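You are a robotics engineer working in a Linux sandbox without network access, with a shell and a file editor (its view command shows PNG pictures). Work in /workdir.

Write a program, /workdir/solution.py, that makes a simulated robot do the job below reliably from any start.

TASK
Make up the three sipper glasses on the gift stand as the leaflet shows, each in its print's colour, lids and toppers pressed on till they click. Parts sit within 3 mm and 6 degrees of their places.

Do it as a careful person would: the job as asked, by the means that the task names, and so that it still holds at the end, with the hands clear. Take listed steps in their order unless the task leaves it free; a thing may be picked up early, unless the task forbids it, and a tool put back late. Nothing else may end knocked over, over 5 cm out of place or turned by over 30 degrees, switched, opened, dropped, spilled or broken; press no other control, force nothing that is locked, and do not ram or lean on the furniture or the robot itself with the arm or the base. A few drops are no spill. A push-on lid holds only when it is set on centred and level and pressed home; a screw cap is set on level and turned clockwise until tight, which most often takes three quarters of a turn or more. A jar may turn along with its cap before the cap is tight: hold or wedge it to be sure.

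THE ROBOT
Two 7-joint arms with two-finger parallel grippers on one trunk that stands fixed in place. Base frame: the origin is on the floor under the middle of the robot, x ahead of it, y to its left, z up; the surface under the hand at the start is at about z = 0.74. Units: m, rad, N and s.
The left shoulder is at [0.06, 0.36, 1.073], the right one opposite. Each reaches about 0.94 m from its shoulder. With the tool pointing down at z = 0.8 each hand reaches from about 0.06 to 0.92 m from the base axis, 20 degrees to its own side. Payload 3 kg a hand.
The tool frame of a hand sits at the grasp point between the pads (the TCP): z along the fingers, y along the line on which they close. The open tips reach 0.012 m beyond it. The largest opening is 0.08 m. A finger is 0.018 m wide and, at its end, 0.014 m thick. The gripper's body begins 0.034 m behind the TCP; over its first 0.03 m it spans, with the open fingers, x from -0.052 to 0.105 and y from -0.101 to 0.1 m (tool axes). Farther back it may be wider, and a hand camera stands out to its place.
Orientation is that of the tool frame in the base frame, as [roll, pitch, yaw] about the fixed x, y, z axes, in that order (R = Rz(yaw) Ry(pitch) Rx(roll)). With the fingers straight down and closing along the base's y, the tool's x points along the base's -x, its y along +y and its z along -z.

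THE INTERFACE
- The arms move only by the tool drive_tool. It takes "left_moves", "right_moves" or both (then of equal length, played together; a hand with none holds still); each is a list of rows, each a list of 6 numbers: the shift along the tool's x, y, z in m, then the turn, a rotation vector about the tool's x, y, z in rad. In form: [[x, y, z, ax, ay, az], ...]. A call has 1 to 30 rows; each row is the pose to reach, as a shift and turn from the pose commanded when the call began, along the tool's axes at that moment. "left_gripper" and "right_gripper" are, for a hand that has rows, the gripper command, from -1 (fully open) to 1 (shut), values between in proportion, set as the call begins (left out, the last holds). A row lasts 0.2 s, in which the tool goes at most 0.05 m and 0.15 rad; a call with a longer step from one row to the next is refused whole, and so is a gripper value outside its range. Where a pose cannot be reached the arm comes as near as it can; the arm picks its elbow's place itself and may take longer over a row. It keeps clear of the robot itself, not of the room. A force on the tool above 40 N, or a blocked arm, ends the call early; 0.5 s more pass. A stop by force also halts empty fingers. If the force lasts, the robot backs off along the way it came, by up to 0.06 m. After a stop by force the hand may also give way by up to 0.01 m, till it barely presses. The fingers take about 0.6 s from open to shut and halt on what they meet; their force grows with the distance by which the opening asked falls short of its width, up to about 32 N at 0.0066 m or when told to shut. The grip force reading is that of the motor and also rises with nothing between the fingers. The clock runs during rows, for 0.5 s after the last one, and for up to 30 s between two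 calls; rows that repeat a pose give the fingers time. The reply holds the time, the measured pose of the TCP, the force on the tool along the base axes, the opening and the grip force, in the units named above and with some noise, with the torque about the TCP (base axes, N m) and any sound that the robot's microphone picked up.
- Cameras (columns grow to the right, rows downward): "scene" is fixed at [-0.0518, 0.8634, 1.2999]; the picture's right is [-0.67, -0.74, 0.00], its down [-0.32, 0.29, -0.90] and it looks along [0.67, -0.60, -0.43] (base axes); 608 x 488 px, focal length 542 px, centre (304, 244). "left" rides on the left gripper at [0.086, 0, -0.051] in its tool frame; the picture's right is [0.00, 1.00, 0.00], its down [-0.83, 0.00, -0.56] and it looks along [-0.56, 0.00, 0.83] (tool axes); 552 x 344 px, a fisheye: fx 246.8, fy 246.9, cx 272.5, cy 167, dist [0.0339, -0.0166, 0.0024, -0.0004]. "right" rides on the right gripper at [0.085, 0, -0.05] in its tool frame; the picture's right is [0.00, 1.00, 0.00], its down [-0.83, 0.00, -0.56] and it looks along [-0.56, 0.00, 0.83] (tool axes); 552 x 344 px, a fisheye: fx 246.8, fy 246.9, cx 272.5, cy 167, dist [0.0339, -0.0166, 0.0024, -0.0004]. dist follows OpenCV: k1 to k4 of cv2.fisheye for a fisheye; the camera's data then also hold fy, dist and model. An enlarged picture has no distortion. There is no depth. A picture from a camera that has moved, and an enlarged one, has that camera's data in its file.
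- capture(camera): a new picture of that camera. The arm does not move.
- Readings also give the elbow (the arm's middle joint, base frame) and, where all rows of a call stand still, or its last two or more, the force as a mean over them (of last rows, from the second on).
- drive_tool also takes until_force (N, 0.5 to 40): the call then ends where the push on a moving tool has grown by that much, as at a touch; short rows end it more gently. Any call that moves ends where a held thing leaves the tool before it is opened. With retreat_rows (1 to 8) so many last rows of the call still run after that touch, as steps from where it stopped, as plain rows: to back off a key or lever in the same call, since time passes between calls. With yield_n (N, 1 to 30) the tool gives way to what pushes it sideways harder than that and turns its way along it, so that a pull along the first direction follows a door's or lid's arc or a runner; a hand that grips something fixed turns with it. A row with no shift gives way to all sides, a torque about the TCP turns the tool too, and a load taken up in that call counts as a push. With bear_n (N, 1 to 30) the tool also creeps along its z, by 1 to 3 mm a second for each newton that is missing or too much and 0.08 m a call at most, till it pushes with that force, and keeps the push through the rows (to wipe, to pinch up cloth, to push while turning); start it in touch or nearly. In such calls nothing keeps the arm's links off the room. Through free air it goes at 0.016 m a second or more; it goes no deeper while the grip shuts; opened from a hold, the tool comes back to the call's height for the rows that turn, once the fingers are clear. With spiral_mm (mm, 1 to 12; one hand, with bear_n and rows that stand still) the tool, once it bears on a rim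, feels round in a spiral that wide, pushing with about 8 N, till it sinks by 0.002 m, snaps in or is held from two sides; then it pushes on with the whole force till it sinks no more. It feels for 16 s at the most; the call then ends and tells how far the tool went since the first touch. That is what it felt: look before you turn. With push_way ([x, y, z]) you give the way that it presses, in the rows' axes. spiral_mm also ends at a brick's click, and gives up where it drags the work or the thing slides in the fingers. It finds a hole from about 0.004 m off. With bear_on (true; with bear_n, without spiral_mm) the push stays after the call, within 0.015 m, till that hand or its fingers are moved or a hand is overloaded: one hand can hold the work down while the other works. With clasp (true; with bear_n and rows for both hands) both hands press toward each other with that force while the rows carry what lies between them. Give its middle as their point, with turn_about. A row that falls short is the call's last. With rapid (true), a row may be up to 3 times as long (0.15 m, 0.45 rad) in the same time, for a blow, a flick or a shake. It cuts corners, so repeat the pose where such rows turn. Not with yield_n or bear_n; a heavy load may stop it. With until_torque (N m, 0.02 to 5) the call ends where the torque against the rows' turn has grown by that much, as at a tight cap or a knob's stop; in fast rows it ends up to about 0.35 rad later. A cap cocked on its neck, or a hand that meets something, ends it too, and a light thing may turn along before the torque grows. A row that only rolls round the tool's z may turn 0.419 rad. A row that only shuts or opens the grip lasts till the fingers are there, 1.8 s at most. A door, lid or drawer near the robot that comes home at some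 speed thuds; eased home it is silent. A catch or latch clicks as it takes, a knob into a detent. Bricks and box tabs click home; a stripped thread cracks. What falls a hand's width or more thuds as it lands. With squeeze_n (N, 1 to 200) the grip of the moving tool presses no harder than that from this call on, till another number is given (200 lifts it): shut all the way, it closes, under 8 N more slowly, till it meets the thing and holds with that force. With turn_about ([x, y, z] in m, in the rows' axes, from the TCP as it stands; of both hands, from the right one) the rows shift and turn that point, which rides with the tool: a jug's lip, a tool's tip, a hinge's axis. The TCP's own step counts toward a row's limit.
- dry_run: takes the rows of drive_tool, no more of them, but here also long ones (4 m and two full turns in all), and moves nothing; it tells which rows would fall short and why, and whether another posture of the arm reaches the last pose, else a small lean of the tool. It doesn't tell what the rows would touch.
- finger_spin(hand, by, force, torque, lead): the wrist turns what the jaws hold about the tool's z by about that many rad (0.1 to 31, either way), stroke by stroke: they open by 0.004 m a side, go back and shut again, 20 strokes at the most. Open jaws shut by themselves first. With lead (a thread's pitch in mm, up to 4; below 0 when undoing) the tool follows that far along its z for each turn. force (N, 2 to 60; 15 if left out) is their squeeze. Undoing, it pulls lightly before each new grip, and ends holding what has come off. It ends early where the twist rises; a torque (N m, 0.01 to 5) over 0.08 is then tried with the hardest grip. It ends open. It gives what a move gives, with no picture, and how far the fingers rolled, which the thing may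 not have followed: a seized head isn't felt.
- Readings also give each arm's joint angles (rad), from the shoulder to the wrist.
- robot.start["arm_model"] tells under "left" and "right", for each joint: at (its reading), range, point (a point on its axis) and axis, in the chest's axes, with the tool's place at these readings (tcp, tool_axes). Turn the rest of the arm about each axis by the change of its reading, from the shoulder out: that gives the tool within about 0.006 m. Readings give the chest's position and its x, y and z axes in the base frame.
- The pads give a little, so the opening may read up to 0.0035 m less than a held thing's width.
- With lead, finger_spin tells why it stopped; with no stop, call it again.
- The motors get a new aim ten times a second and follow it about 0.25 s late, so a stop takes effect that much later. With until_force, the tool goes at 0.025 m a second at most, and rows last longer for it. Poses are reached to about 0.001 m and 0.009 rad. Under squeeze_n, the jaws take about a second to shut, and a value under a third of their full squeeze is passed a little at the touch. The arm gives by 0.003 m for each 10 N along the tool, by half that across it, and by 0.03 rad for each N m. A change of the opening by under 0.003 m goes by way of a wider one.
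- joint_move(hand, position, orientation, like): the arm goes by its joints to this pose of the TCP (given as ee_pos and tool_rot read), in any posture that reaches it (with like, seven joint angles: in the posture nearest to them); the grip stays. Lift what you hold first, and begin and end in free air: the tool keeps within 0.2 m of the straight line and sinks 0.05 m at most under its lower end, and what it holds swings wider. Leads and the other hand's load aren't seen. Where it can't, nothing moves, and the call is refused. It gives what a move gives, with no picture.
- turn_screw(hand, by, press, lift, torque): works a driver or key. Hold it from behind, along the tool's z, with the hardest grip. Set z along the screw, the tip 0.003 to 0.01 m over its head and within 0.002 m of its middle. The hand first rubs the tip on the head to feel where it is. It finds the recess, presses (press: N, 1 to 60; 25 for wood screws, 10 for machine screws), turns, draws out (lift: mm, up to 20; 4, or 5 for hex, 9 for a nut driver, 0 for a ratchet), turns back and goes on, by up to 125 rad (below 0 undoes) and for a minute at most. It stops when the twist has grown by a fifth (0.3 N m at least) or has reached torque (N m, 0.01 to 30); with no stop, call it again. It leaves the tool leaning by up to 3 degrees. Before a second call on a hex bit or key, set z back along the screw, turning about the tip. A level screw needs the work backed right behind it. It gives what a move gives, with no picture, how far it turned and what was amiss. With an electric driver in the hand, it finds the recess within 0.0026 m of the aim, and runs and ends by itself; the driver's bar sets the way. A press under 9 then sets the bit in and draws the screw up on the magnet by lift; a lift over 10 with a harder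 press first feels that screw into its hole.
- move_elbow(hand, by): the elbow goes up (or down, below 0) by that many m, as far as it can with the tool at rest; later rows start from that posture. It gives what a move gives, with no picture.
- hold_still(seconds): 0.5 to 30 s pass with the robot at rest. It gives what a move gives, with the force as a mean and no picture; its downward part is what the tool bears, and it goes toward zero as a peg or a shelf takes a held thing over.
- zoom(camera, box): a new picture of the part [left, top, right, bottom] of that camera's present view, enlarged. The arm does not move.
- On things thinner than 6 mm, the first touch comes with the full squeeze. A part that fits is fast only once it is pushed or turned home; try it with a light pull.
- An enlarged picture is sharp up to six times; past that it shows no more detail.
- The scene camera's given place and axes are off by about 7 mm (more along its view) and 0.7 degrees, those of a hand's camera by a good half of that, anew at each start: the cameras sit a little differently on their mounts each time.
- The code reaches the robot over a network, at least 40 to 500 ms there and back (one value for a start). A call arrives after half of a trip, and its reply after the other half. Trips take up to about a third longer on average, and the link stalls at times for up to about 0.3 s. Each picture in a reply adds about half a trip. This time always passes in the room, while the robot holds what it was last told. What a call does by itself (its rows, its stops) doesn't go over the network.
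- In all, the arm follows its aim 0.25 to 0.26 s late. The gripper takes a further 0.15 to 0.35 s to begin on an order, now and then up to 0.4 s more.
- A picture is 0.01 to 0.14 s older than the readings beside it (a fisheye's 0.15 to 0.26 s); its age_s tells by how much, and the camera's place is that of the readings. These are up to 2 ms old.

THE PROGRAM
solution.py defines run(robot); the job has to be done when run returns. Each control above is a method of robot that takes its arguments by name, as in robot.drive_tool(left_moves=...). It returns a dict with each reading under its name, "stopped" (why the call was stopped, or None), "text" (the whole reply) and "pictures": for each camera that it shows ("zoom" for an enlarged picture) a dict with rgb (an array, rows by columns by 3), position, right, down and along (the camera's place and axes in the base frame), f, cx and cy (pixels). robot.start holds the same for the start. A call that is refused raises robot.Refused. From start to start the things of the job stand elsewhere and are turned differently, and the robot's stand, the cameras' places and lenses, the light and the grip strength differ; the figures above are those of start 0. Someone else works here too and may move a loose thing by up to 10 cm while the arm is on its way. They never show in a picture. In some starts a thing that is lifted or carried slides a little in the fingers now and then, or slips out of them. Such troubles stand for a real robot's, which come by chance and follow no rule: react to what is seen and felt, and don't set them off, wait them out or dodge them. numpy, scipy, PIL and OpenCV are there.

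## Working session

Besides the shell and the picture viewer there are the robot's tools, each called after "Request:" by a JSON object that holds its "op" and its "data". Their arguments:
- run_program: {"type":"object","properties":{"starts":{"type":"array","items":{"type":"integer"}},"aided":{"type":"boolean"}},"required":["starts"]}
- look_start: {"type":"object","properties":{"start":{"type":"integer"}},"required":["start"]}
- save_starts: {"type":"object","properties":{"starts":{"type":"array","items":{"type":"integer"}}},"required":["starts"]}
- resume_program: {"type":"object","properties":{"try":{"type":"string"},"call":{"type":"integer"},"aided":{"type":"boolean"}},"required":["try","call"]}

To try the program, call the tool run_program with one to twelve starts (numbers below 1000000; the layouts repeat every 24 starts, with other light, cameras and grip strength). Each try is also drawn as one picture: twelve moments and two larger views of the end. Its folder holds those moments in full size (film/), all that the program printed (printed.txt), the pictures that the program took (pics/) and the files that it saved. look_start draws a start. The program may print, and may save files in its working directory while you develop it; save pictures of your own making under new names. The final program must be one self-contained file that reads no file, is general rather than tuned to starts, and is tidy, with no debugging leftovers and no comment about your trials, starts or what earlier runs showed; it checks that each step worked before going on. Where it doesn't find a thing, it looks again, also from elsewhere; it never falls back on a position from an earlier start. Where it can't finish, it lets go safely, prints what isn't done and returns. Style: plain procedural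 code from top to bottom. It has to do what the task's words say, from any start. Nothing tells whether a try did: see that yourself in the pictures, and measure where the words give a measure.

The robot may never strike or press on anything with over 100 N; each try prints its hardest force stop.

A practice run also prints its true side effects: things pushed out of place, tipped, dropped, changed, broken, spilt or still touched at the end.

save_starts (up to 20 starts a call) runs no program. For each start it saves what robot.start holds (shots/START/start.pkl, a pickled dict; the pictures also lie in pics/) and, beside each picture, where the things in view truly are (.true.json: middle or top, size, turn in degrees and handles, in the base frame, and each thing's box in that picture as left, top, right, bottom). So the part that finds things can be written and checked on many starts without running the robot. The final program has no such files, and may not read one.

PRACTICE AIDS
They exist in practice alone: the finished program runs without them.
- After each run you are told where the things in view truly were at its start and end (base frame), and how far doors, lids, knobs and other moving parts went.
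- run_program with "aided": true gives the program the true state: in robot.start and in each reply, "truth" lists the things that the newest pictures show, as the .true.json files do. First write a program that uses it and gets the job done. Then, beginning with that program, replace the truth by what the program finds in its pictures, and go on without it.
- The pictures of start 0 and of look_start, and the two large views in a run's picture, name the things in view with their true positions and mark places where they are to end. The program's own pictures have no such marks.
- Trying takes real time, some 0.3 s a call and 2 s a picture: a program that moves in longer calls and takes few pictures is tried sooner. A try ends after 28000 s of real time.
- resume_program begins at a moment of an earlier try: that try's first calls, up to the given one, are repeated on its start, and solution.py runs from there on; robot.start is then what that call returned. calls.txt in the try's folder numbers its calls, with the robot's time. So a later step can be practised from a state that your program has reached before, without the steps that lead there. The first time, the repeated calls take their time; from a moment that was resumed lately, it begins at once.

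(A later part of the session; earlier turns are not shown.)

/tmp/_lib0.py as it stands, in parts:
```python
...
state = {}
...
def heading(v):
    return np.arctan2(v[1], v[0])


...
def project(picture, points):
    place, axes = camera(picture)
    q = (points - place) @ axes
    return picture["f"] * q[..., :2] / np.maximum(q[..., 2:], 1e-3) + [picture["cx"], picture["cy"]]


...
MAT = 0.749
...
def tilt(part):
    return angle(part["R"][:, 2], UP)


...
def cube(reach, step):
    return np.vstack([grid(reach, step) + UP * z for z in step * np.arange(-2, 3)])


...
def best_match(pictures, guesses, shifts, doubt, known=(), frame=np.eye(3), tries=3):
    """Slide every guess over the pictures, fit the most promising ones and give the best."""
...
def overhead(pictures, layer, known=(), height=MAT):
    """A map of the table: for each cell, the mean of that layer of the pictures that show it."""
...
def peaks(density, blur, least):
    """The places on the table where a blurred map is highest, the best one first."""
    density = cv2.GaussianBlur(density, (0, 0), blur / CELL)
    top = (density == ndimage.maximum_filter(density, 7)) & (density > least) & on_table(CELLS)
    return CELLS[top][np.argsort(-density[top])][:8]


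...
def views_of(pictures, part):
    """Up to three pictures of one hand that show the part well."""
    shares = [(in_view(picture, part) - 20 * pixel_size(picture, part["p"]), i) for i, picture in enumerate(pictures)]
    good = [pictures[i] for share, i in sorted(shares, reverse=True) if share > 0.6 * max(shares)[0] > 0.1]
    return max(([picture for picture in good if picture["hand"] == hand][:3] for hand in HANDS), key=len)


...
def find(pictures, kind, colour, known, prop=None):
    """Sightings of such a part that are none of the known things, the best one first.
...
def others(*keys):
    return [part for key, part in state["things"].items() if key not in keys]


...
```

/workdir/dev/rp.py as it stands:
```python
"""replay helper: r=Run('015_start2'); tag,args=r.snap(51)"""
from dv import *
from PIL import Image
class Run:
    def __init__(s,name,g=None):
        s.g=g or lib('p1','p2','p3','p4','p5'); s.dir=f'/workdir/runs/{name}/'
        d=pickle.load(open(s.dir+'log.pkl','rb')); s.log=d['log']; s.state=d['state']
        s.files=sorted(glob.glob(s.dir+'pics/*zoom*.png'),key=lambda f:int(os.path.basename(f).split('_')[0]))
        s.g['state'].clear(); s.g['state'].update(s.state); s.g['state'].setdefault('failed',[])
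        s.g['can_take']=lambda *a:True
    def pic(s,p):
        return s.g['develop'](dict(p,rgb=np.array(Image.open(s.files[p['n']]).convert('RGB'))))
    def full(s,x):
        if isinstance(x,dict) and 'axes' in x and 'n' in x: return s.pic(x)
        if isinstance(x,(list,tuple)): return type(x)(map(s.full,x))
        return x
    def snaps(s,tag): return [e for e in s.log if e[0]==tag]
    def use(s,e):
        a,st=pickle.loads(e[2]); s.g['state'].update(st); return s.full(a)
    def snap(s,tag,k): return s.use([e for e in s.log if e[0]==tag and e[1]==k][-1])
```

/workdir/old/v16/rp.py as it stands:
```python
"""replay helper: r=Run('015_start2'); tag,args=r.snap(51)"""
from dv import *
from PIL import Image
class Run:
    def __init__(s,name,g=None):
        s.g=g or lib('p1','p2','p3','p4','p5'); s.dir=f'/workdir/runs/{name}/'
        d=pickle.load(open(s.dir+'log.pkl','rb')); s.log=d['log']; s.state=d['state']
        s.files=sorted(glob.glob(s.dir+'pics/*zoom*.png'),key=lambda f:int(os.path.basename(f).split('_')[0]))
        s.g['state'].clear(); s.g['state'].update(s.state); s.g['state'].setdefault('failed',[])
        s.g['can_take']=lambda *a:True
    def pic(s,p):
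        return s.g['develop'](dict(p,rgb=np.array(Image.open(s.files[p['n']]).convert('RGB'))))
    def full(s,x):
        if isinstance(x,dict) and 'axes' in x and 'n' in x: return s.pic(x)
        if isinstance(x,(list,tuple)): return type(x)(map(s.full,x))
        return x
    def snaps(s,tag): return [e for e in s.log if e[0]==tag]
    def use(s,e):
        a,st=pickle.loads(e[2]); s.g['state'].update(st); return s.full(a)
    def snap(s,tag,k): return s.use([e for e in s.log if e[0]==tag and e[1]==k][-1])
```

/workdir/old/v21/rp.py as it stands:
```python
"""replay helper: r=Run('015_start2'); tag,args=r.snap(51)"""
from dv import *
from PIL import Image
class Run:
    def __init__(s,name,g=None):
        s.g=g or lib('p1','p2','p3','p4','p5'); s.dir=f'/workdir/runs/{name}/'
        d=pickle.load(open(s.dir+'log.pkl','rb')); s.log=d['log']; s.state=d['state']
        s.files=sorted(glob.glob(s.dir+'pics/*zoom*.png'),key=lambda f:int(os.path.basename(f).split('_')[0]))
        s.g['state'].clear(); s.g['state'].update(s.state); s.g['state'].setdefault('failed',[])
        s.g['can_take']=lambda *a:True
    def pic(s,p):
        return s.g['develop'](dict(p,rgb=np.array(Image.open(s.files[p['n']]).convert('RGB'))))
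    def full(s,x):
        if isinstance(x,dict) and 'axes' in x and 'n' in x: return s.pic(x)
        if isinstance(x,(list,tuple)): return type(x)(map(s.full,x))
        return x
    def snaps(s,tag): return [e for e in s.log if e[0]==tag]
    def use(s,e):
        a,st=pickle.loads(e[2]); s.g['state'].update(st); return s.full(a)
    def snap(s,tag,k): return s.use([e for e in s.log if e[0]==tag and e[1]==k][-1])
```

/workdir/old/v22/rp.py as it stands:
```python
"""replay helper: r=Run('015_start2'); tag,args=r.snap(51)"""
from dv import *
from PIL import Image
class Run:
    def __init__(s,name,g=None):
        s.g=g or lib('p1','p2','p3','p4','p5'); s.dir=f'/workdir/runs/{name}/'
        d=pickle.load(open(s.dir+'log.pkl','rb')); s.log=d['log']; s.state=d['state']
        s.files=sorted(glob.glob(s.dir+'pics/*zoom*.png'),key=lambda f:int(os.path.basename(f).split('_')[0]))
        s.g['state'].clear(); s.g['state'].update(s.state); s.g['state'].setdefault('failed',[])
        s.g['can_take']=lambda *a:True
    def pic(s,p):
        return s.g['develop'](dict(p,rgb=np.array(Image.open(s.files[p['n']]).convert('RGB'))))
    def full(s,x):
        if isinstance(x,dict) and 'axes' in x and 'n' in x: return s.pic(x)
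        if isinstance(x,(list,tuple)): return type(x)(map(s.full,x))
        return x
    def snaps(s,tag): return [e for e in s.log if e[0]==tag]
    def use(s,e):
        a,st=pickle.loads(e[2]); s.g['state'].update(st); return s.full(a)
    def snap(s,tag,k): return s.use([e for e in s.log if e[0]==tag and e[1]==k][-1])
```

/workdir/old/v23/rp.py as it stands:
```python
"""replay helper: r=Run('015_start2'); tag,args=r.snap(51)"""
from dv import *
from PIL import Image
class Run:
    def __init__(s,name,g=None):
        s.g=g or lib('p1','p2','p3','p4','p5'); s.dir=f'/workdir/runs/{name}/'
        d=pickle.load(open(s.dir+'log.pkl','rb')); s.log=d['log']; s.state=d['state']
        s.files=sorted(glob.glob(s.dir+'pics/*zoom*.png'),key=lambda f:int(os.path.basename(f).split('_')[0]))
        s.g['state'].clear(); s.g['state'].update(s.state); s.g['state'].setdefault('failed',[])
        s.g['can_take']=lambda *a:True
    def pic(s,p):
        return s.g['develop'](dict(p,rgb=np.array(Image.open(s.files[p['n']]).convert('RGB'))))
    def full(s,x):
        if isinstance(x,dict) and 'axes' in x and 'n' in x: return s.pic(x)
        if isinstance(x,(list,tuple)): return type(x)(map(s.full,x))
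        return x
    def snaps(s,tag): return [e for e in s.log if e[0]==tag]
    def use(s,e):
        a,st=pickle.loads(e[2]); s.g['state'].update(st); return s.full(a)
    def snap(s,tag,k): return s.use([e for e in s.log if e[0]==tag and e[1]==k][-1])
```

View /tmp/m.jpg

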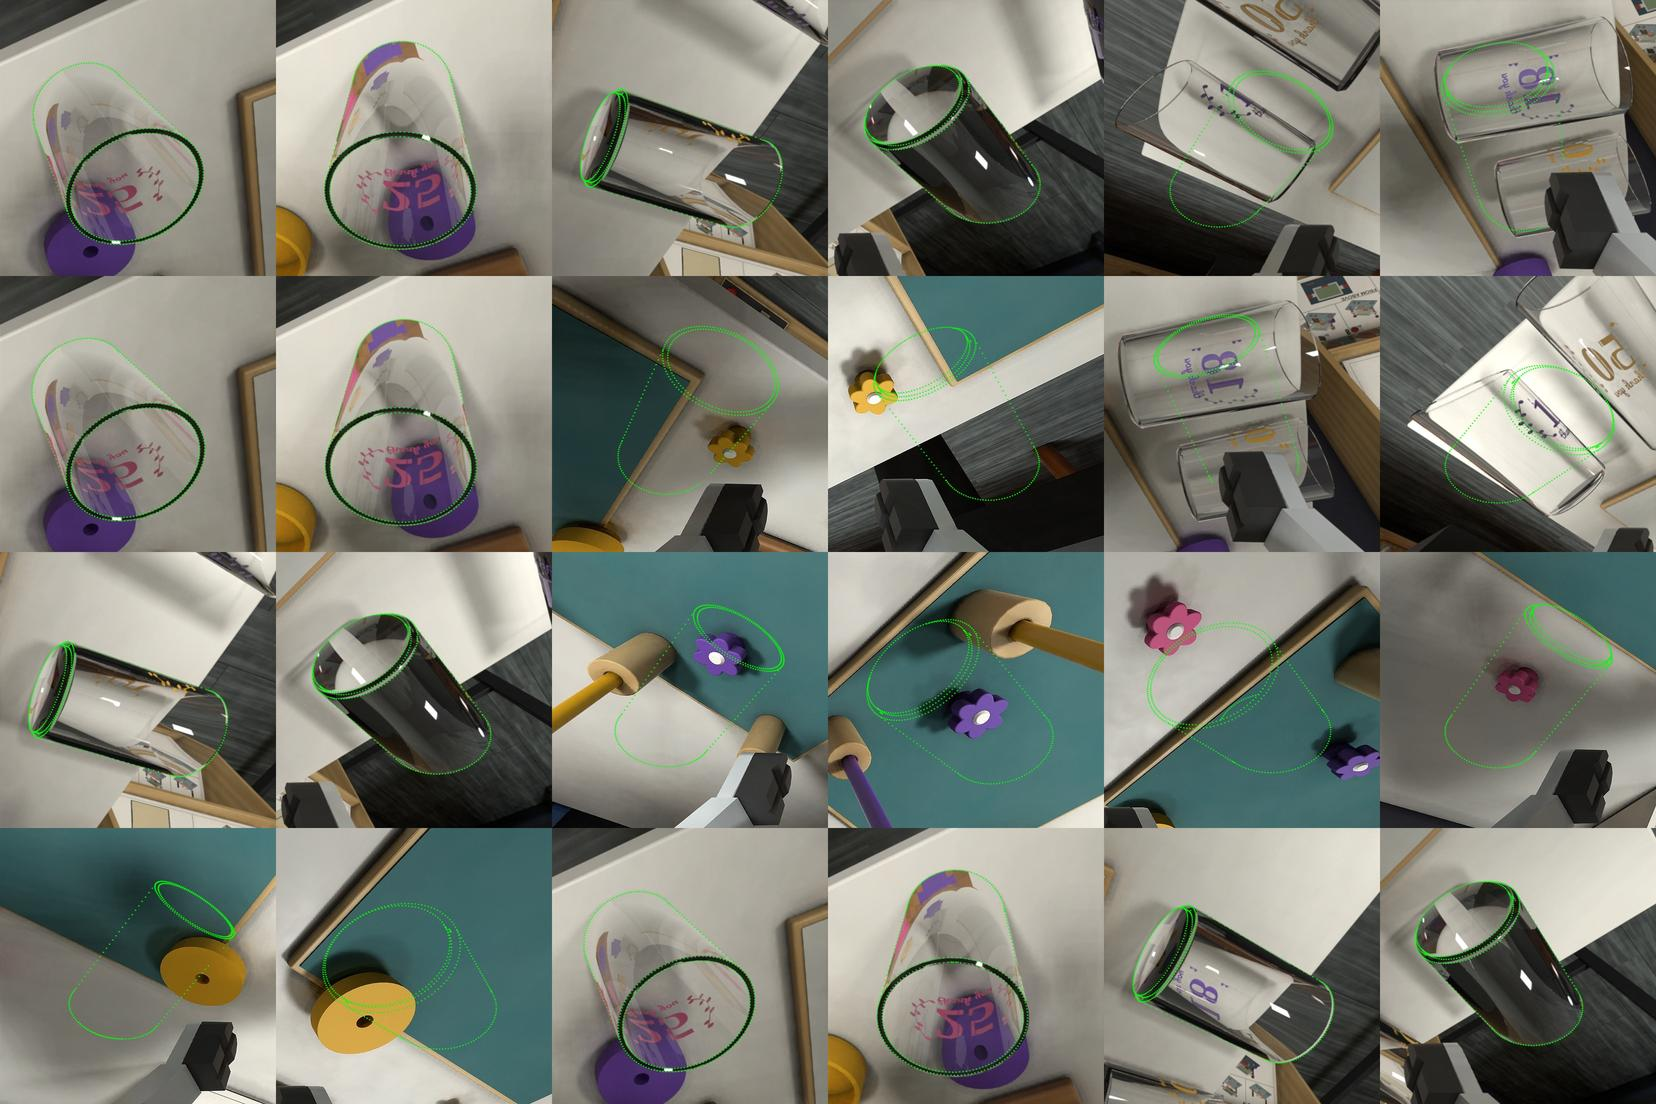

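```bash
cd /workdir; python3 - <<'E'
import re,glob,numpy as np
rows=[]
for f in sorted(glob.glob('runs/02[1-5]*/log.txt')):
    L=open(f,errors='ignore').read().split('\n')
    for i,l in enumerate(L):
        m=re.search(r'examine \w+ - glass sc(\d+) tilt([\d.]+) (.*?) moved',l)
        if m:
            mk=sum(np.array(re.findall(r'[\d.]+',x.split('marks')[1]),float) for x in L[i+1:i+3] if 'marks' in x)
            rows.append((int(m[1]),int(float(m[2])),f.split('/')[1],m[3][:26],mk.astype(int).tolist()))
print(len(rows))
for r in sorted(rows):
    mk=sorted(r[4])
    if r[0]<58 or mk[2]<100 or mk[1]>.35*mk[2]: print(*r)
E
```

```text
152
34 113 024_start36 at [0.816 0.213 0.782] [268, 103, 12]
40 117 025_start57 at [ 0.533 -0.363  0.78 ] [0, 0, 0]
49 91 025_start57 at [0.49  0.53  0.765] [50, 0, 63]
50 90 025_start57 at [0.589 0.535 0.765] [5, 2, 132]
51 90 025_start57 at [0.588 0.535 0.765] [4, 0, 136]
51 90 025_start57 at [0.589 0.535 0.765] [4, 1, 147]
52 90 025_start57 at [0.589 0.535 0.765] [3, 1, 144]
52 90 025_start57 at [0.589 0.535 0.765] [5, 0, 170]
53 90 025_start57 at [0.589 0.535 0.765] [16, 1, 154]
54 179 024_start38 at [0.673 0.017 0.783] [0, 4, 105]
56 90 021_start5 err[-0.2 -0.8  0.2]/90 [141, 0, 19]
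56 90 024_start43 at [0.579 0.581 0.766] [1, 43, 24]
56 90 025_start57 at [0.489 0.529 0.764] [51, 2, 39]
56 90 025_start57 at [0.489 0.529 0.765] [157, 0, 84]
56 179 024_start38 at [0.673 0.017 0.783] [0, 4, 86]
57 90 025_start57 at [0.489 0.529 0.765] [56, 0, 66]
57 179 024_start38 at [0.674 0.017 0.782] [0, 6, 104]
59 89 025_start53 at [0.703 0.492 0.765] [163, 24, 75]
59 90 024_start38 at [0.54  0.536 0.764] [0, 7, 80]
60 0 022_start27 err[0.3 0.2 0.5]/0 [338, 78, 299]
60 0 025_start57 at [0.437 0.189 0.783] [36, 456, 269]
60 90 023_start12 at [0.582 0.644 0.764] [0, 16, 17]
62 90 023_start19 at [0.58  0.581 0.765] [0, 49, 62]
62 90 024_start36 at [0.583 0.645 0.765] [11, 34, 45]
63 0 025_start53 at [0.429 0.587 0.791] [0, 583, 401]
67 0 024_start38 at [0.699 0.426 0.792] [318, 49, 166]
72 0 022_start8 err[-0.7  0.8  0. ]/0 [351, 116, 230]
76 0 021_start10 err[-0.1  0.9  0.7]/0 [24, 532, 234]
77 0 021_start10 err[-1.2  0.3  0.6]/0 [22, 432, 205]
77 0 021_start8 err[-0.3  0.8  0.5]/0 [356, 111, 224]
77 0 022_start0 err[ 0.3 -0.1 -0.2]/0 [578, 72, 312]
78 0 025_start52 at [0.541 0.628 0.782] [22, 552, 227]
79 0 023_start16 at [0.666 0.629 0.783] [10, 455, 284]
80 0 025_start50 at [0.582 0.625 0.782] [438, 15, 249]
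82 0 021_start0 err[-0.1  0.3  0.7]/0 [570, 78, 296]
82 0 021_start10 err[-0.5  0.6  0.9]/0 [371, 27, 169]
82 0 021_start5 err[-1.1 -0.5  0.5]/0 [1, 479, 236]
82 0 022_start8 err[-0.5  0.7  0.4]/0 [18, 456, 306]
83 0 021_start8 err[-0.4  1.   0.2]/0 [16, 467, 253]
83 0 025_start52 at [0.69  0.473 0.791] [302, 20, 284]
83 0 025_start55 at [0.577 0.608 0.783] [431, 13, 382]
84 0 021_start11 err[ 0.1 -0.3  0.4]/0 [26, 377, 170]
84 0 025_start48 at [0.633 0.629 0.783] [489, 126, 172]
85 0 022_start10 err[-0.4  1.   1.1]/0 [24, 509, 206]
86 0 021_start11 err[0.6 0.1 0.2]/0 [374, 91, 228]
87 0 022_start0 err[ 0.   0.4 -0.5]/0 [23, 463, 185]
87 0 024_start43 at [0.797 0.389 0.793] [490, 105, 177]
88 0 025_start51 at [0.647 0.559 0.783] [3, 389, 210]
90 0 024_start22 at [0.649 0.414 0.792] [415, 13, 174]
90 0 025_start55 at [0.616 0.471 0.792] [3, 400, 146]
91 0 023_start14 at [0.698 0.427 0.792] [370, 38, 230]
92 0 021_start0 err[-0.3  0.7  0.5]/0 [19, 467, 165]
92 0 025_start51 at [0.745 0.471 0.792] [431, 58, 286]
92 0 025_start54 at [0.74  0.508 0.793] [311, 103, 149]
93 0 022_start10 err[-0.7  1.   1.1]/0 [366, 22, 168]
```

```bash
cd /workdir; cat > /tmp/d.py <<'E'
from rp import *
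r=Run('025_start57'); g=r.g; globals().update({a:b for a,b in g.items() if a not in('state',)}); state=g['state']
true=pickle.loads([e for e in r.snaps('examine') if e[1]==26][0][2])[0][3]
print(true['p'],true['R'][:,2])
for e in r.snaps('glasses')[:3]:
    (pics,)=r.use(e); state['things']={k:v for k,v in state['things'].items()}
    hs=find(pics,'glass',None,others()); print([(h['p'][:2].round(3).tolist(),int(tilt(h)),int(np.degrees(heading(h['R'][:,2]))),round(float(h['score']),2)) for h in hs])
    print('  peaks',peaks(overhead(pics, edges_on_table, others(), MAT + 0.015), 0.014, 0.06)[:,:2].round(2).tolist())
    v=views_of(pics,true); print('  true',len(v),round(best_match(v,[true],cube(.003,.0015),[4,4,2,6,6,6])['score'],2))
    if e[1]==1: cv2.imwrite('/tmp/m.jpg',np.hstack([cv2.getRectSubPix(p['rgb'],(400,400),tuple(map(float,project(p,true['p'])))) for p in v])[...,::-1])
for k in (4,7):
    pics,part,known,res=r.snap('examine',k)
    print(k,part['p'].round(3),[(h['p'][:2].round(3).tolist(),int(tilt(h)),int(np.degrees(heading(h['R'][:,2]))),round(float(h['score']),2)) for h in find(pics,'glass',None,known)])
E
./py /tmp/d.py
```

```text
[0.5889 0.535  0.765 ] [ 0.005   1.     -0.0077]
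[([0.437, 0.189], 0, -159, 0.72), ([0.589, 0.535], 89, 90, 0.48), ([0.505, 0.514], 88, -5, 0.47), ([1.056, -0.136], 99, 34, 0.15), ([0.593, -0.292], 96, 82, 0.14)]
  peaks [[0.69, -0.32], [0.51, 0.52], [0.59, 0.5], [0.6, -0.33], [0.45, 0.18], [0.48, -0.12], [0.69, -0.15], [0.7, -0.25]]
  true 3 0.4
[([0.437, 0.189], 0, -152, 0.65), ([0.488, 0.53], 90, 83, 0.54), ([0.588, 0.536], 88, 89, 0.51), ([0.726, -0.318], 85, -22, 0.24), ([0.64, -0.3], 94, -27, 0.17), ([0.733, -0.162], 81, 7, 0.15), ([0.733, -0.207], 80, -9, 0.15), ([0.528, -0.362], 83, -92, 0.12)]
  peaks [[0.6, 0.5], [0.49, 0.5], [0.45, 0.19], [0.69, -0.31], [0.61, -0.33], [0.67, 0.26], [0.69, -0.15], [0.51, -0.32]]
  true 3 0.5
[([0.437, 0.189], 0, -160, 0.65), ([0.487, 0.53], 94, -94, 0.51), ([0.584, 0.532], 86, 89, 0.49), ([0.63, -0.363], 81, -82, 0.26), ([0.72, -0.251], 85, -11, 0.17), ([0.71, -0.306], 87, -29, 0.17), ([0.665, -0.147], 88, 96, 0.16)]
  peaks [[0.59, 0.5], [0.49, 0.5], [0.45, 0.19], [0.69, -0.31], [0.7, 0.26], [0.69, -0.14], [0.62, 0.26], [0.48, -0.12]]
  true 3 0.53
4 [0.437 0.189 0.782] [([0.437, 0.189], 0, -154, 0.82)]
7 [0.589 0.536 0.766] [([0.589, 0.535], 90, 89, 0.48), ([0.514, 0.549], 90, 12, 0.13)]
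```

```bash
cd /workdir; ls; ls dev old; cat mk
```

```text
an
dev
drops
mk
old
pics
py
runs
shots
solution.py
start0
dev:
base0.py
dbg.py
dbgplan.py
dims.py
dv.py
ed.py
ev1.py
ev2.py
evd2.py
evdrop.py
evplan.py
kin.py
lint.py
mkstock.py
mont.py
p1.py
p2.py
p3.py
p4.py
p5.py
ref.pkl
refcal.py
rp.py

old:
v15
v16
v21
v22
v23
v24
v25
#!/bin/bash
# ./mk [dbg]  builds solution.py
cd /workdir
python3 - "$@" <<'P'
import sys
parts=['p1','p2','p3','p4','p5']+sys.argv[1:]
open('solution.py','w').write('\n\n'.join(open(f'dev/{p}.py').read().strip('\n')+'\n' for p in parts))
P
python3 -m py_compile solution.py && wc -l solution.py; rm -rf __pycache__
```

```bash
cd /workdir; cat dev/p5*
```

```text
# ------------------------------------------------------------------ looking around

SURVEY = {"left": (0.12, 0.36, 0.58), "right": (-0.05, -0.27)}
# Yaw and pitch (degrees), height of the tool and the target's place in the picture (degrees right, down).
MOUNT_VIEWS = [(-80, 0, 0.93, 0, 5), (-40, 0, 0.93, 28, -25), (-20, -15, 0.95, 0, 0), (0, 20, 1.08, 0, 0),
               (0, 28, 0.93, 0, 5), (40, 0, 0.93, -28, -25), (40, 0, 1.08, 25, -15), (80, 0, 0.93, 0, 5)]


def survey(shift):
    """Wide pictures of the whole table from above."""
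    pictures = []
    for hand in HANDS:
        park(other_hand(hand))
        rise(hand, gap=0)
        for x, pitch, ys in ((0.68 - shift, 3, SURVEY[hand]), (0.5 - shift, 15, SURVEY[hand][::-1])):
            for y in ys:
                move(hand, [(np.array([x, y - SIDE[hand] * shift, HIGH]), tool(0, pitch))])
                raise_elbow(hand)
                pictures.append(develop(zoom(hand, [142, 0, 402, 260])))
    return pictures


def leanings(hand, p, R):
    """The orientation, leaning ever farther so as to reach out to a far point or back to a near one."""
    outward = (p - shoulder(hand)) * [1, 1, 0]
    across = np.cross(unit(outward), UP) * np.sign(np.linalg.norm(outward) - 0.5)
    return [turn(across * lean) @ R for lean in np.radians(range(0, 50, 8))]


def go_to_view(hand, poses, gap, margin):
    """Take the first of the poses that the arm can get to, raised as far as it needs room. True if there is one."""
    points = obstacles()
    for pose in poses:
        pose = lifted(hand, pose, gap, points, margin=margin)
        if (reaches(hand, *pose) and is_free(hand, pose, gap, points) and can_take(hand, pose)
                and travel(hand, pose, gap)):
            return True
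    return False


def measure_mount(hand, target):
    """Find how the camera sits on the hand, from views of one lid or boot. True if they agree."""
    park(other_hand(hand))
    offset, axes = state["mount"][hand]
    sightings = []
    for yaw, pitch, height, right, down in MOUNT_VIEWS:
        poses = []
        for R in leanings(hand, target["p"], tool(heading(target["p"] - shoulder(hand)) + np.radians(yaw), pitch)):
            way = R @ axes @ np.r_[np.tan(np.radians([right, down])), 1]
            poses.append((target["p"] + way * (height + (R @ offset)[2] - target["p"][2]) / way[2] - R @ offset, R))
        if go_to_view(hand, poses, 0, 0.03):
            picture = develop(zoom_on(hand, target["p"], 0.055))
            part = best_match([picture], [target], grid(0.026, 0.0015), [6, 6, 6, 5, 5, 5])
            part = fit([picture], part, [20, 20, 20, 5, 5, 5])
            if part["score"] > 0.5:
                place, view = camera(picture)
                sightings.append((picture, (part["p"] - place) @ view))

    def misfit(x):
        state["mount_error"][hand] = x[:6]
        rows = [x[:3] / 0.006, x[3:6] / 0.01, (x[8:] - target["p"][2]) / 0.01]
        for picture, q in sightings:
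            place, view = camera(picture)
            miss = (x[6:] - place) @ view - q
            along = miss @ unit(q)
            rows += [(miss - along * unit(q)) / 0.0002, [along / 0.003]]
        return np.concatenate(rows)

    result = least_squares(misfit, np.r_[np.zeros(6), target["p"]], loss="soft_l1", x_scale=1e-3)
    agreed = len(sightings) >= 7 and np.percentile(abs(misfit(result.x)), 90) < 3
    state["mount_error"][hand] = result.x[:6] * agreed
    return agreed


def measure_mounts():
    """Measure the cameras' mounts that are still unknown, on the handiest targets first. True if one was."""
    targets = [part for part in others() if part["kind"] in ("lid", "boot") and part["score"] > FOUND]
    unknown = [hand for hand in HANDS if not state["mount_error"][hand].any()]
    return any([any(measure_mount(hand, target) for target in sorted(targets, key=lambda part: (
        np.linalg.norm(part["p"][:2] - [0.52, 0.2 * SIDE[hand]]) + tilt(part) / 200))[:4]) for hand in unknown])


def near_views(hand, part, R, distance, side):
    """Tool poses over the part and to either side of it, in this orientation if it is steep, else in a plain one."""
    middle = part["p"] + UP * GRIPS[part["kind"]][0] * abs(part["R"][2, 2])
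    turns = [R] * bool(angle(R[:, 2], -UP) < 35) + [tool(heading(middle - shoulder(hand)))]
    return [(middle + UP * distance / 2 - leaning @ [0, sign * side, distance / 2], leaning)
            for R in turns for leaning in leanings(hand, middle, R)
            for sign in np.copysign(1, R[1, 1] * (middle[1] - 0.1)) * np.array([1, -1])]


def end_views(hand, glass, way):
    """Tool poses from which the camera looks at one end of a lying glass."""
    eye = glass["p"] + 0.14 * way * unit(glass["R"][:, 2] * [1, 1, 0]) + 0.125 * UP
    turns = [R for yaw in np.radians(range(0, 360, 20)) for R in leanings(hand, eye, tool(yaw))]
    poses = [(eye - R @ state["mount"][hand][0], R) for R in turns]
    poses = [pose for pose in poses if (abs(fisheye_pixels(hand, pose, glass["p"]) - [276, 150]) < [170, 75]).all()]
    return sorted(poses, key=lambda pose: angle(pose[1][:, 2], -UP) / 15 + abs(wrist_turn(hand, *pose) + 0.5))


def look_at(hand, part, views):
    """Pictures of the part, each from the first pose of a view that the arm can get to."""
    return [develop(zoom_on(hand, surface(part)[::9], 0.022))
            for poses in views if go_to_view(hand, poses, max(GRIPS[part["kind"]][2] + SPARE, 0.04), 0.015)]


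def track(pictures, part, guesses, shifts, doubt, known, frame=np.eye(3)):
    """The part near where it is expected, or from the wider guesses if that fits clearly better."""
    near = best_match(pictures, [part], grid(0.002, 0.001), doubt, known, frame)
    far = best_match(pictures, guesses, shifts, doubt, known, frame)
    return far if far["score"] > 1.15 * near["score"] else near


def either_way_up(pictures, part, known, steps=(0,)):
    """The best match near the part's pose or that pose turned over, its rim swung by so many steps each way."""
    kind, known = part["kind"], around(part, known)
    rolls = np.radians(range(0, 60, 10) if kind == "topper" else [0])
    swings = np.multiply(steps, 0.0025 / max(radius(kind), half_height(kind)))
    turns = [turn([a, b, 0]) @ turn(UP * roll) for a in swings for b in swings for roll in rolls]
    matches = [best_match(pictures, [dict(guess, R=guess["R"] @ R) for R in turns],
                          cube(0.006, 0.0015), [3, 3, 3, 5, 5, 5], known) for guess in (part, flipped(part))]
    # A glass's base passes for its mouth far more easily than its mouth for its base.
    sight = np.mean([unit(camera(picture)[0] - part["p"]) for picture in pictures], 0) * (kind == "glass")
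    best = max(matches, key=lambda match: match["score"] * (1 - 0.065 * match["R"][:, 2] @ sight))
    if kind == "straw" and straw_paint(pictures, best, BAND, known) > straw_paint(pictures, best, -BAND, known):
        return flipped(best)
    return best


def examine(hand, part, R, known):
    """Look at a part from two sides. Gives it as measured (or None) and the pictures."""
    park(other_hand(hand))
    kind, doubt = part["kind"], [3, 3, 3, 5, 5, 5]
    views = [near_views(hand, part, R, distance, side) for distance, side in ((0.11, 0.07), (0.07, 0))]
    if kind == "glass" and abs(part["R"][2, 2]) < 0.7:
        views = [end_views(hand, part, way) + poses for way, poses in zip((1, -1), views)]
    pictures = look_at(hand, part, views)
    if not pictures:
        return None, pictures
    best = either_way_up(pictures, part, known)
    if best["score"] < SURE[kind]:
        nearby = [other for other in find(pictures, kind, part["colour"], known)
                  if kind != "glass" or np.linalg.norm(other["p"] - part["p"]) < 0.02]
        best = min([best] + [either_way_up(pictures, other, known, range(-2, 3)) for other in [best] + nearby[:1]],
                   key=by_score)
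    best = dict(fit(pictures, best, doubt, around(best, known)), score=best["score"])
    still = fit(pictures[-1:], best, [0.5] * 6, around(best, known))["score"] > FOUND
    return (best if best["score"] > FOUND and still else None), pictures


def note(key, part):
    """Keep a part's pose in mind; a straw that stands on the table does so in a holder."""
    things = state["things"]
    things[key] = part
    foot = part["p"] - UP * half_height("straw")
    if key[0] == "straw" and abs(part["R"][2, 2]) > 0.99 and foot[2] < MAT + 0.006:
        p = foot + UP * half_height("holder")
        known = [name for name in things if name[0] == "holder" and np.linalg.norm(things[name]["p"] - p) < 0.018]
        things[known[0] if known else ("holder", key[1])] = thing("holder", None, p)


def follow_stand(pictures):
    """If the stand has been moved, find it again and move what is on it along."""
    things = state["things"]
    stand, load = things[STAND], [things[key] for key in state["done"]]
    guesses = [dict(stand, R=turn(UP * yaw) @ stand["R"]) for yaw in np.radians(range(-30, 31, 2))]
    now = track(views_of(pictures, stand), stand, guesses, grid(0.11, 0.002), [3, 3, 0.1, 0.01, 0.01, 2], load)
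    if not is_near((now["p"], now["R"]), (stand["p"], stand["R"]), 0.005, 2):
        for key in state["done"] | {STAND}:
            things[key] = carried((now["p"], now["R"]), in_hand((stand["p"], stand["R"]), things[key]))


def find_painted(pictures):
    """Find the furniture, the stand and the coloured parts that are not on it yet."""
    things, done = state["things"], state["done"]
    state["leaflet"] = np.zeros((0, 3))
    state["table"] = find_table(pictures)
    state["leaflet"] = find_leaflet(pictures)
    loose = [key for key in itertools.product(("lid", "boot", "straw", "topper"), COLOURS) if key not in done]
    for key in loose + [STAND] * (not done):
        things.pop(key, None)
    if done:
        follow_stand(pictures)
    elif stand := find_stand(pictures):
        things[STAND] = stand
    for key in loose:
        known = [part for part in others() if part["kind"] != "glass" or "on" in part]
        if part := find_best(pictures, *key, known):
            note(key, part)


def identify_glasses(pictures, colours, prop):
    """Find the glasses of these colours and tell them apart by the colours of their prints."""
    things = state["things"]
    hints = [hint for hint in find(pictures, "glass", None, others(), prop) if hint["score"] > 0.8 * FOUND]
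    glasses, evidence = [], []
    things.update({("hint", i): hint for i, hint in enumerate(hints)})
    for hint in hints:
        if len(glasses) == len(colours) or any(np.linalg.norm(hint["p"] - glass["p"]) < 0.045 for glass in glasses):
            continue
        hand = min(HANDS, key=lambda hand: np.linalg.norm(hint["p"] - shoulder(hand)))
        known = [part for key, part in things.items() if key[0] != "hint"] + glasses
        glass, views = examine(hand, hint, tool(heading(hint["p"] - shoulder(hand))), known)
        marks = glass and sum(print_marks(view, glass) for view in views)
        if glass and (glass["score"] > 0.52 or marks.max() > 150):
            glasses.append(glass)
            evidence.append(marks)
    for key in [key for key in things if key[0] == "hint"]:
        del things[key]
    if len(glasses) == len(colours):
        order = max(itertools.permutations(colours), key=lambda order: sum(
            np.log(marks[COLOURS.index(colour)] + 30) for marks, colour in zip(evidence, order)))
        things.update({("glass", colour): dict(glass, colour=colour) for glass, colour in zip(glasses, order)})


def find_glasses(pictures):
    """Check that the known loose glasses are where they were, and look for the others."""
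    things = state["things"]
    for key in [key for key in things if key[0] == "glass" and key not in state["done"]]:
        seen = best_match(views_of(pictures, things[key]), [things[key]], cube(0.003, 0.0015), [2] * 6)
        if seen["score"] < 0.7 * max(things[key]["score"], 0.6):
            del things[key]
    for prop in (None, "stand"):
        if missing := [colour for colour in COLOURS if ("glass", colour) not in things]:
            identify_glasses(pictures, missing, prop)


def all_found():
    return all(key in state["things"] for key in ORDER + [STAND])


def look_around():
    """Survey the table and take stock, from other places again if something is missing. True if nothing is."""
    for shift in (0, 0.06, 0.12, 0.03):
        pictures = survey(shift)
        find_painted(pictures)
        if measure_mounts():
            find_painted(pictures)
        state["mats"] = find_mats(pictures, others())
        find_glasses(pictures)
        if all_found():
            return True
    return False


# ------------------------------------------------------------------ handling a part

CLICKING = ("lid", "topper")
# None is a look from beside the seat; a number is a push that many mm off along the camera's line of sight.
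TRIES = (None, 0, 0, 1, -1, None, 0, 2, -2, None, 0, 3, -3, 1.5, -1.5)


def holds(job):
    return abs(finger_gap(job["hand"]) - GRIPS[job["key"][0]][2] + 0.001) < 0.0035


def let_go(job):
    """Open the fingers and rise straight off the part."""
    set_fingers(job["hand"], GRIPS[job["key"][0]][2] + SPARE)
    move(job["hand"], [backed(measured(job["hand"]), 0.035)])


def approach(key, early):
    """Choose a hand for the part, measure the part with that hand's camera and plan the job. None if that fails."""
    hands = list(HANDS)
    while hands:
        park(*HANDS)
        job = plan(key, early, hands)
        part = job and examine(job["hand"], state["things"][key], job["pose"][1], others(key))[0]
        if part is None:
            del state["things"][key]
            return None
        note(key, part)
        hands.remove(job["hand"])
        job = plan(key, early, [job["hand"]])
        if job:
            return job
    return None


def grip(job):
    """Come down on the part and shut the fingers. True if they hold it; the job then tells how."""
    hand, pose, part = job["hand"], job["pose"], state["things"][job["key"]]
    gap = GRIPS[part["kind"]][2] + SPARE
    above = backed(pose, surface(part)[:, 2].max() - hand_corners(pose, gap)[:6, :, 2].min() + 0.008)
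    if not (travel(hand, above, gap) and move(hand, [above])):
        return False
    if lower(hand, measured(hand)[0][2] - pose[0][2], 3, backed):
        move(hand, [backed(measured(hand), 0.001)])
    if measured(hand)[0][2] < pose[0][2] + 0.004:
        set_fingers(hand, 0)
    held = job["held"] = in_hand(measured(hand), part)
    held["p"][1] = 0
    held["R"] = turn(shortest_turn(held["R"][:, 2], held["R"][:, 2] * [1, 0, 1])) @ held["R"]
    return holds(job)


def look_at_held(job, also=()):
    part = carried(measured(job["hand"]), job["held"])
    return develop(zoom_on(job["hand"], np.vstack([surface(part)[::9], *also]), 0.008))


def check_grip(job, picture):
    """Measure how the part sits in the fingers now."""
    held, pose = job["held"], picture["pose"]
    part = carried(pose, held)
    rolls = np.radians([0, -20, 20] if held["kind"] == "topper" else [0])
    swings = np.radians(np.arange(-24, 25, 2 if held["kind"] in ("straw", "glass") else 6))
    guesses = [carried((pose[0], pose[1] @ turn([0, swing, 0])), dict(held, R=held["R"] @ turn(UP * roll)))
               for swing in swings for roll in rolls]
    shifts = grid(0.008, 0.001)[:, [0, 2, 1]] * [held["kind"] != "straw", 1, 1]
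    doubt = [0.4 if held["kind"] == "straw" else 1.5, 0.7, 2, 1.5, 3, 6]
    alike = [other for other in others(job["key"]) if other["colour"] == held["colour"] and other["kind"] != "glass"]
    part = track([picture], part, guesses, shifts @ pose[1].T, doubt, around(part, alike), pose[1])
    if part["score"] > HINT:
        job["held"] = in_hand(pose, part)


def set_down(job):
    """Stand or lay the held part on a free spot of the table. True if it got there."""
    hand, key = job["hand"], job["key"]
    for height in (0.03, 0.016):
        pose = best_put(hand, job["held"], job["goal"], obstacles(key))[1]
        if not (pose and travel(hand, raised(pose, height), held=job["held"]) and holds(job)):
            return False
        check_grip(job, look_at_held(job))
    lower(hand, 0.035, 2.5)
    part = carried(measured(hand), job["held"])
    state["things"][key] = lying(key, part["p"], job["goal"]["settled"], heading(part["R"][:, 2]))
    return holds(job)


def find_support(job, pictures):
    """Measure the support in pictures that also show the held part, and set the goal on it. True if it shows."""
    key, below = job["key"], job["goal"]["on"]
    pictures = [blanked(picture, cover(picture, surface(carried(picture["pose"], job["held"])), 0.001))
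                for picture in pictures]
    support = state["things"][below]
    doubt = [3, 3, 2, 0.2, 0.2, 1] if below == STAND else [3, 3, 2, 1, 1, 0.1]
    support = track(pictures, support, [support], cube(0.008, 0.001), doubt, around(support, others(below, key)))
    if support["score"] > 0.8 * FOUND:
        state["things"][below] = support
        job["goal"] = seated(key, below, support)
    return support["score"] > 0.8 * FOUND


def push_in(job, nudge):
    """Lower the held part into its seat, and press a lid or topper till it clicks. True if it got there."""
    hand, held, goal = job["hand"], job["held"], job["goal"]

    def short():
        return carried(measured(hand), held)["p"][2] - goal["p"][2]

    state["heard"] = ""
    line_up(hand, held["p"] - half_height(held["kind"]) * held["R"][:, 2],
            goal["mouth"] + nudge * np.cross(measured(hand)[1][:, 1], UP))
    touched = lower(hand, short() + 0.006, 3)
    if held["kind"] not in CLICKING:
        return touched and abs(short()) < 0.0035
    if "snap" not in state["heard"] and short() < DEPTHS[goal["on"][0]] - 0.002:
        lower(hand, short() + 0.008, 15)
    return "snap" in state["heard"]


def hover(job, beside):
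    """Hold the part just over its seat, or beside that, and take a picture of both. None if that fails."""
    hand, held, points = job["hand"], job["held"], obstacles(job["key"])
    pose = best_put(hand, held, job["goal"], points)[1]
    if pose is None:
        return None
    p, R = raised(pose, DEPTHS[job["goal"]["on"][0]] + 0.006)
    now = measured(hand)
    if np.linalg.norm((p - now[0])[:2]) < 0.02:
        move(hand, [raised(now, max(0, p[2] - now[0][2]))])
    if beside:
        views = [lifted(hand, (p + R @ [-0.03, side, 0], R), finger_gap(hand), points, held) for side in (0.04, -0.04)]
        p, R = within_reach(hand, *min(views, key=lambda view: view[0][2] + stretch(hand, *view) / 10))
    arrived = move(hand, [(p, R)]) if is_near(measured(hand), (p, R), 0.02, 9) else travel(hand, (p, R), held=held)
    return look_at_held(job, [job["goal"]["mouth"] + 0.03 * circle(8)]) if arrived and holds(job) else None


def insert(job):
    """Line the held part up over its support by eye and push it in. True if it went all the way."""
    pictures = []
    for nudge in TRIES:
        picture = hover(job, beside=nudge is None)
        if picture is None:
            return False
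        pictures = [picture] if nudge is None else [pictures[0], picture]
        # A straw's tip does not show well against the lid of its own colour.
        if nudge is None or job["key"][0] != "straw":
            check_grip(job, picture)
        if not find_support(job, pictures):
            return False
        if nudge is not None and tilt(carried(measured(job["hand"]), job["held"])) < 2 and push_in(job, nudge / 1000):
            state["things"][job["key"]] = job["goal"]
            return holds(job)
    return False


def deliver(job):
    return insert(job) if "on" in job["goal"] else set_down(job)


def put_aside(job):
    """Set a part that did not get to its place, and is still held, down on a free spot or where it was."""
    part = state["things"][job["key"]]
    places = [rest for _, rest in sorted(rests(job["key"], obstacles(job["key"])), key=lambda rest: rest[0])]
    for job["goal"] in places + [dict(thing(*job["key"], part["p"], part["R"]), yaw_step=15, settled=tilt(part))]:
        if not holds(job) or deliver(job):
            return
    lower(job["hand"], measured(job["hand"])[0][2] - TABLE, 2.5)


def sits_right(job):
    """Look whether the part that was just let go sits on its place. One that has clicked on is not pulled off."""
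    hand, key, goal = job["hand"], job["key"], job["goal"]
    distance, degrees = (0.015, 30) if key[0] in CLICKING else (0.004, 5)

    def at_home(part):
        return part["score"] > FOUND and np.linalg.norm(part["p"] - goal["p"]) < distance and tilt(part) < degrees

    move(hand, [raised(measured(hand), 0.02)])
    picture = develop(zoom_on(hand, surface(goal)[::9], 0.015))
    seen = track([picture], goal, [goal], grid(0.008, 0.001), [2, 2, 1, 3, 3, 3], around(goal, others(key)))
    if not at_home(seen):
        seen = examine(hand, goal, measured(hand)[1], others(key))[0]
    state["things"][key] = seen or goal
    return at_home(seen) if seen else key[0] in CLICKING


def bring(key, early=False):
    """Take one part to its place, or if it is early for that, to a free spot. True when it is there."""
    state.update(failed=[], detours=0)
    for _ in range(4 if early else 9):
        park(*HANDS)
        blocker = in_the_way(key)
        job = state["job"] = approach(blocker or key, early or bool(blocker))
        if job:
            gripped = grip(job)
            arrived = gripped and deliver(job)
            if gripped and not arrived:
                put_aside(job)
            let_go(job)
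            if arrived and not blocker and (early or job["goal"].get("on") == home(key)["on"] and sits_right(job)):
                return True
            if arrived:
                state["detours"] += 1
                continue
            state["failed"].append(job["put"] if gripped else job["pose"])
        if not look_around():
            return False
    return False


def make_up_glasses():
    """The leaflet's steps in their order; a part that a step would box in is moved out of the way before it."""
    for number, key in enumerate(ORDER):
        if key[1] == COLOURS[0]:
            for later in ORDER[number + 1:]:
                park(*HANDS)
                if boxed_in(later) and not bring(later, early=True) and not all_found():
                    return
        if not bring(key):
            return
        state["done"].add(key)


def run(machine):
    begin(machine)
    state.update(things={}, done=set(), failed=[], detours=0, job=None, mats=np.zeros(CELLS.shape[:2]))
    try:
        if look_around():
            make_up_glasses()
    except robot.Refused as refusal:
        print(f"The robot refused a call: {refusal}")
        if state["job"] and "held" in state["job"]:
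            put_aside(state["job"])
            let_go(state["job"])
    park(*HANDS)
    for kind, colour in ORDER:
        if (kind, colour) not in state["done"]:
            print(f"Not done: the {colour} {kind} is not in its place.")
```

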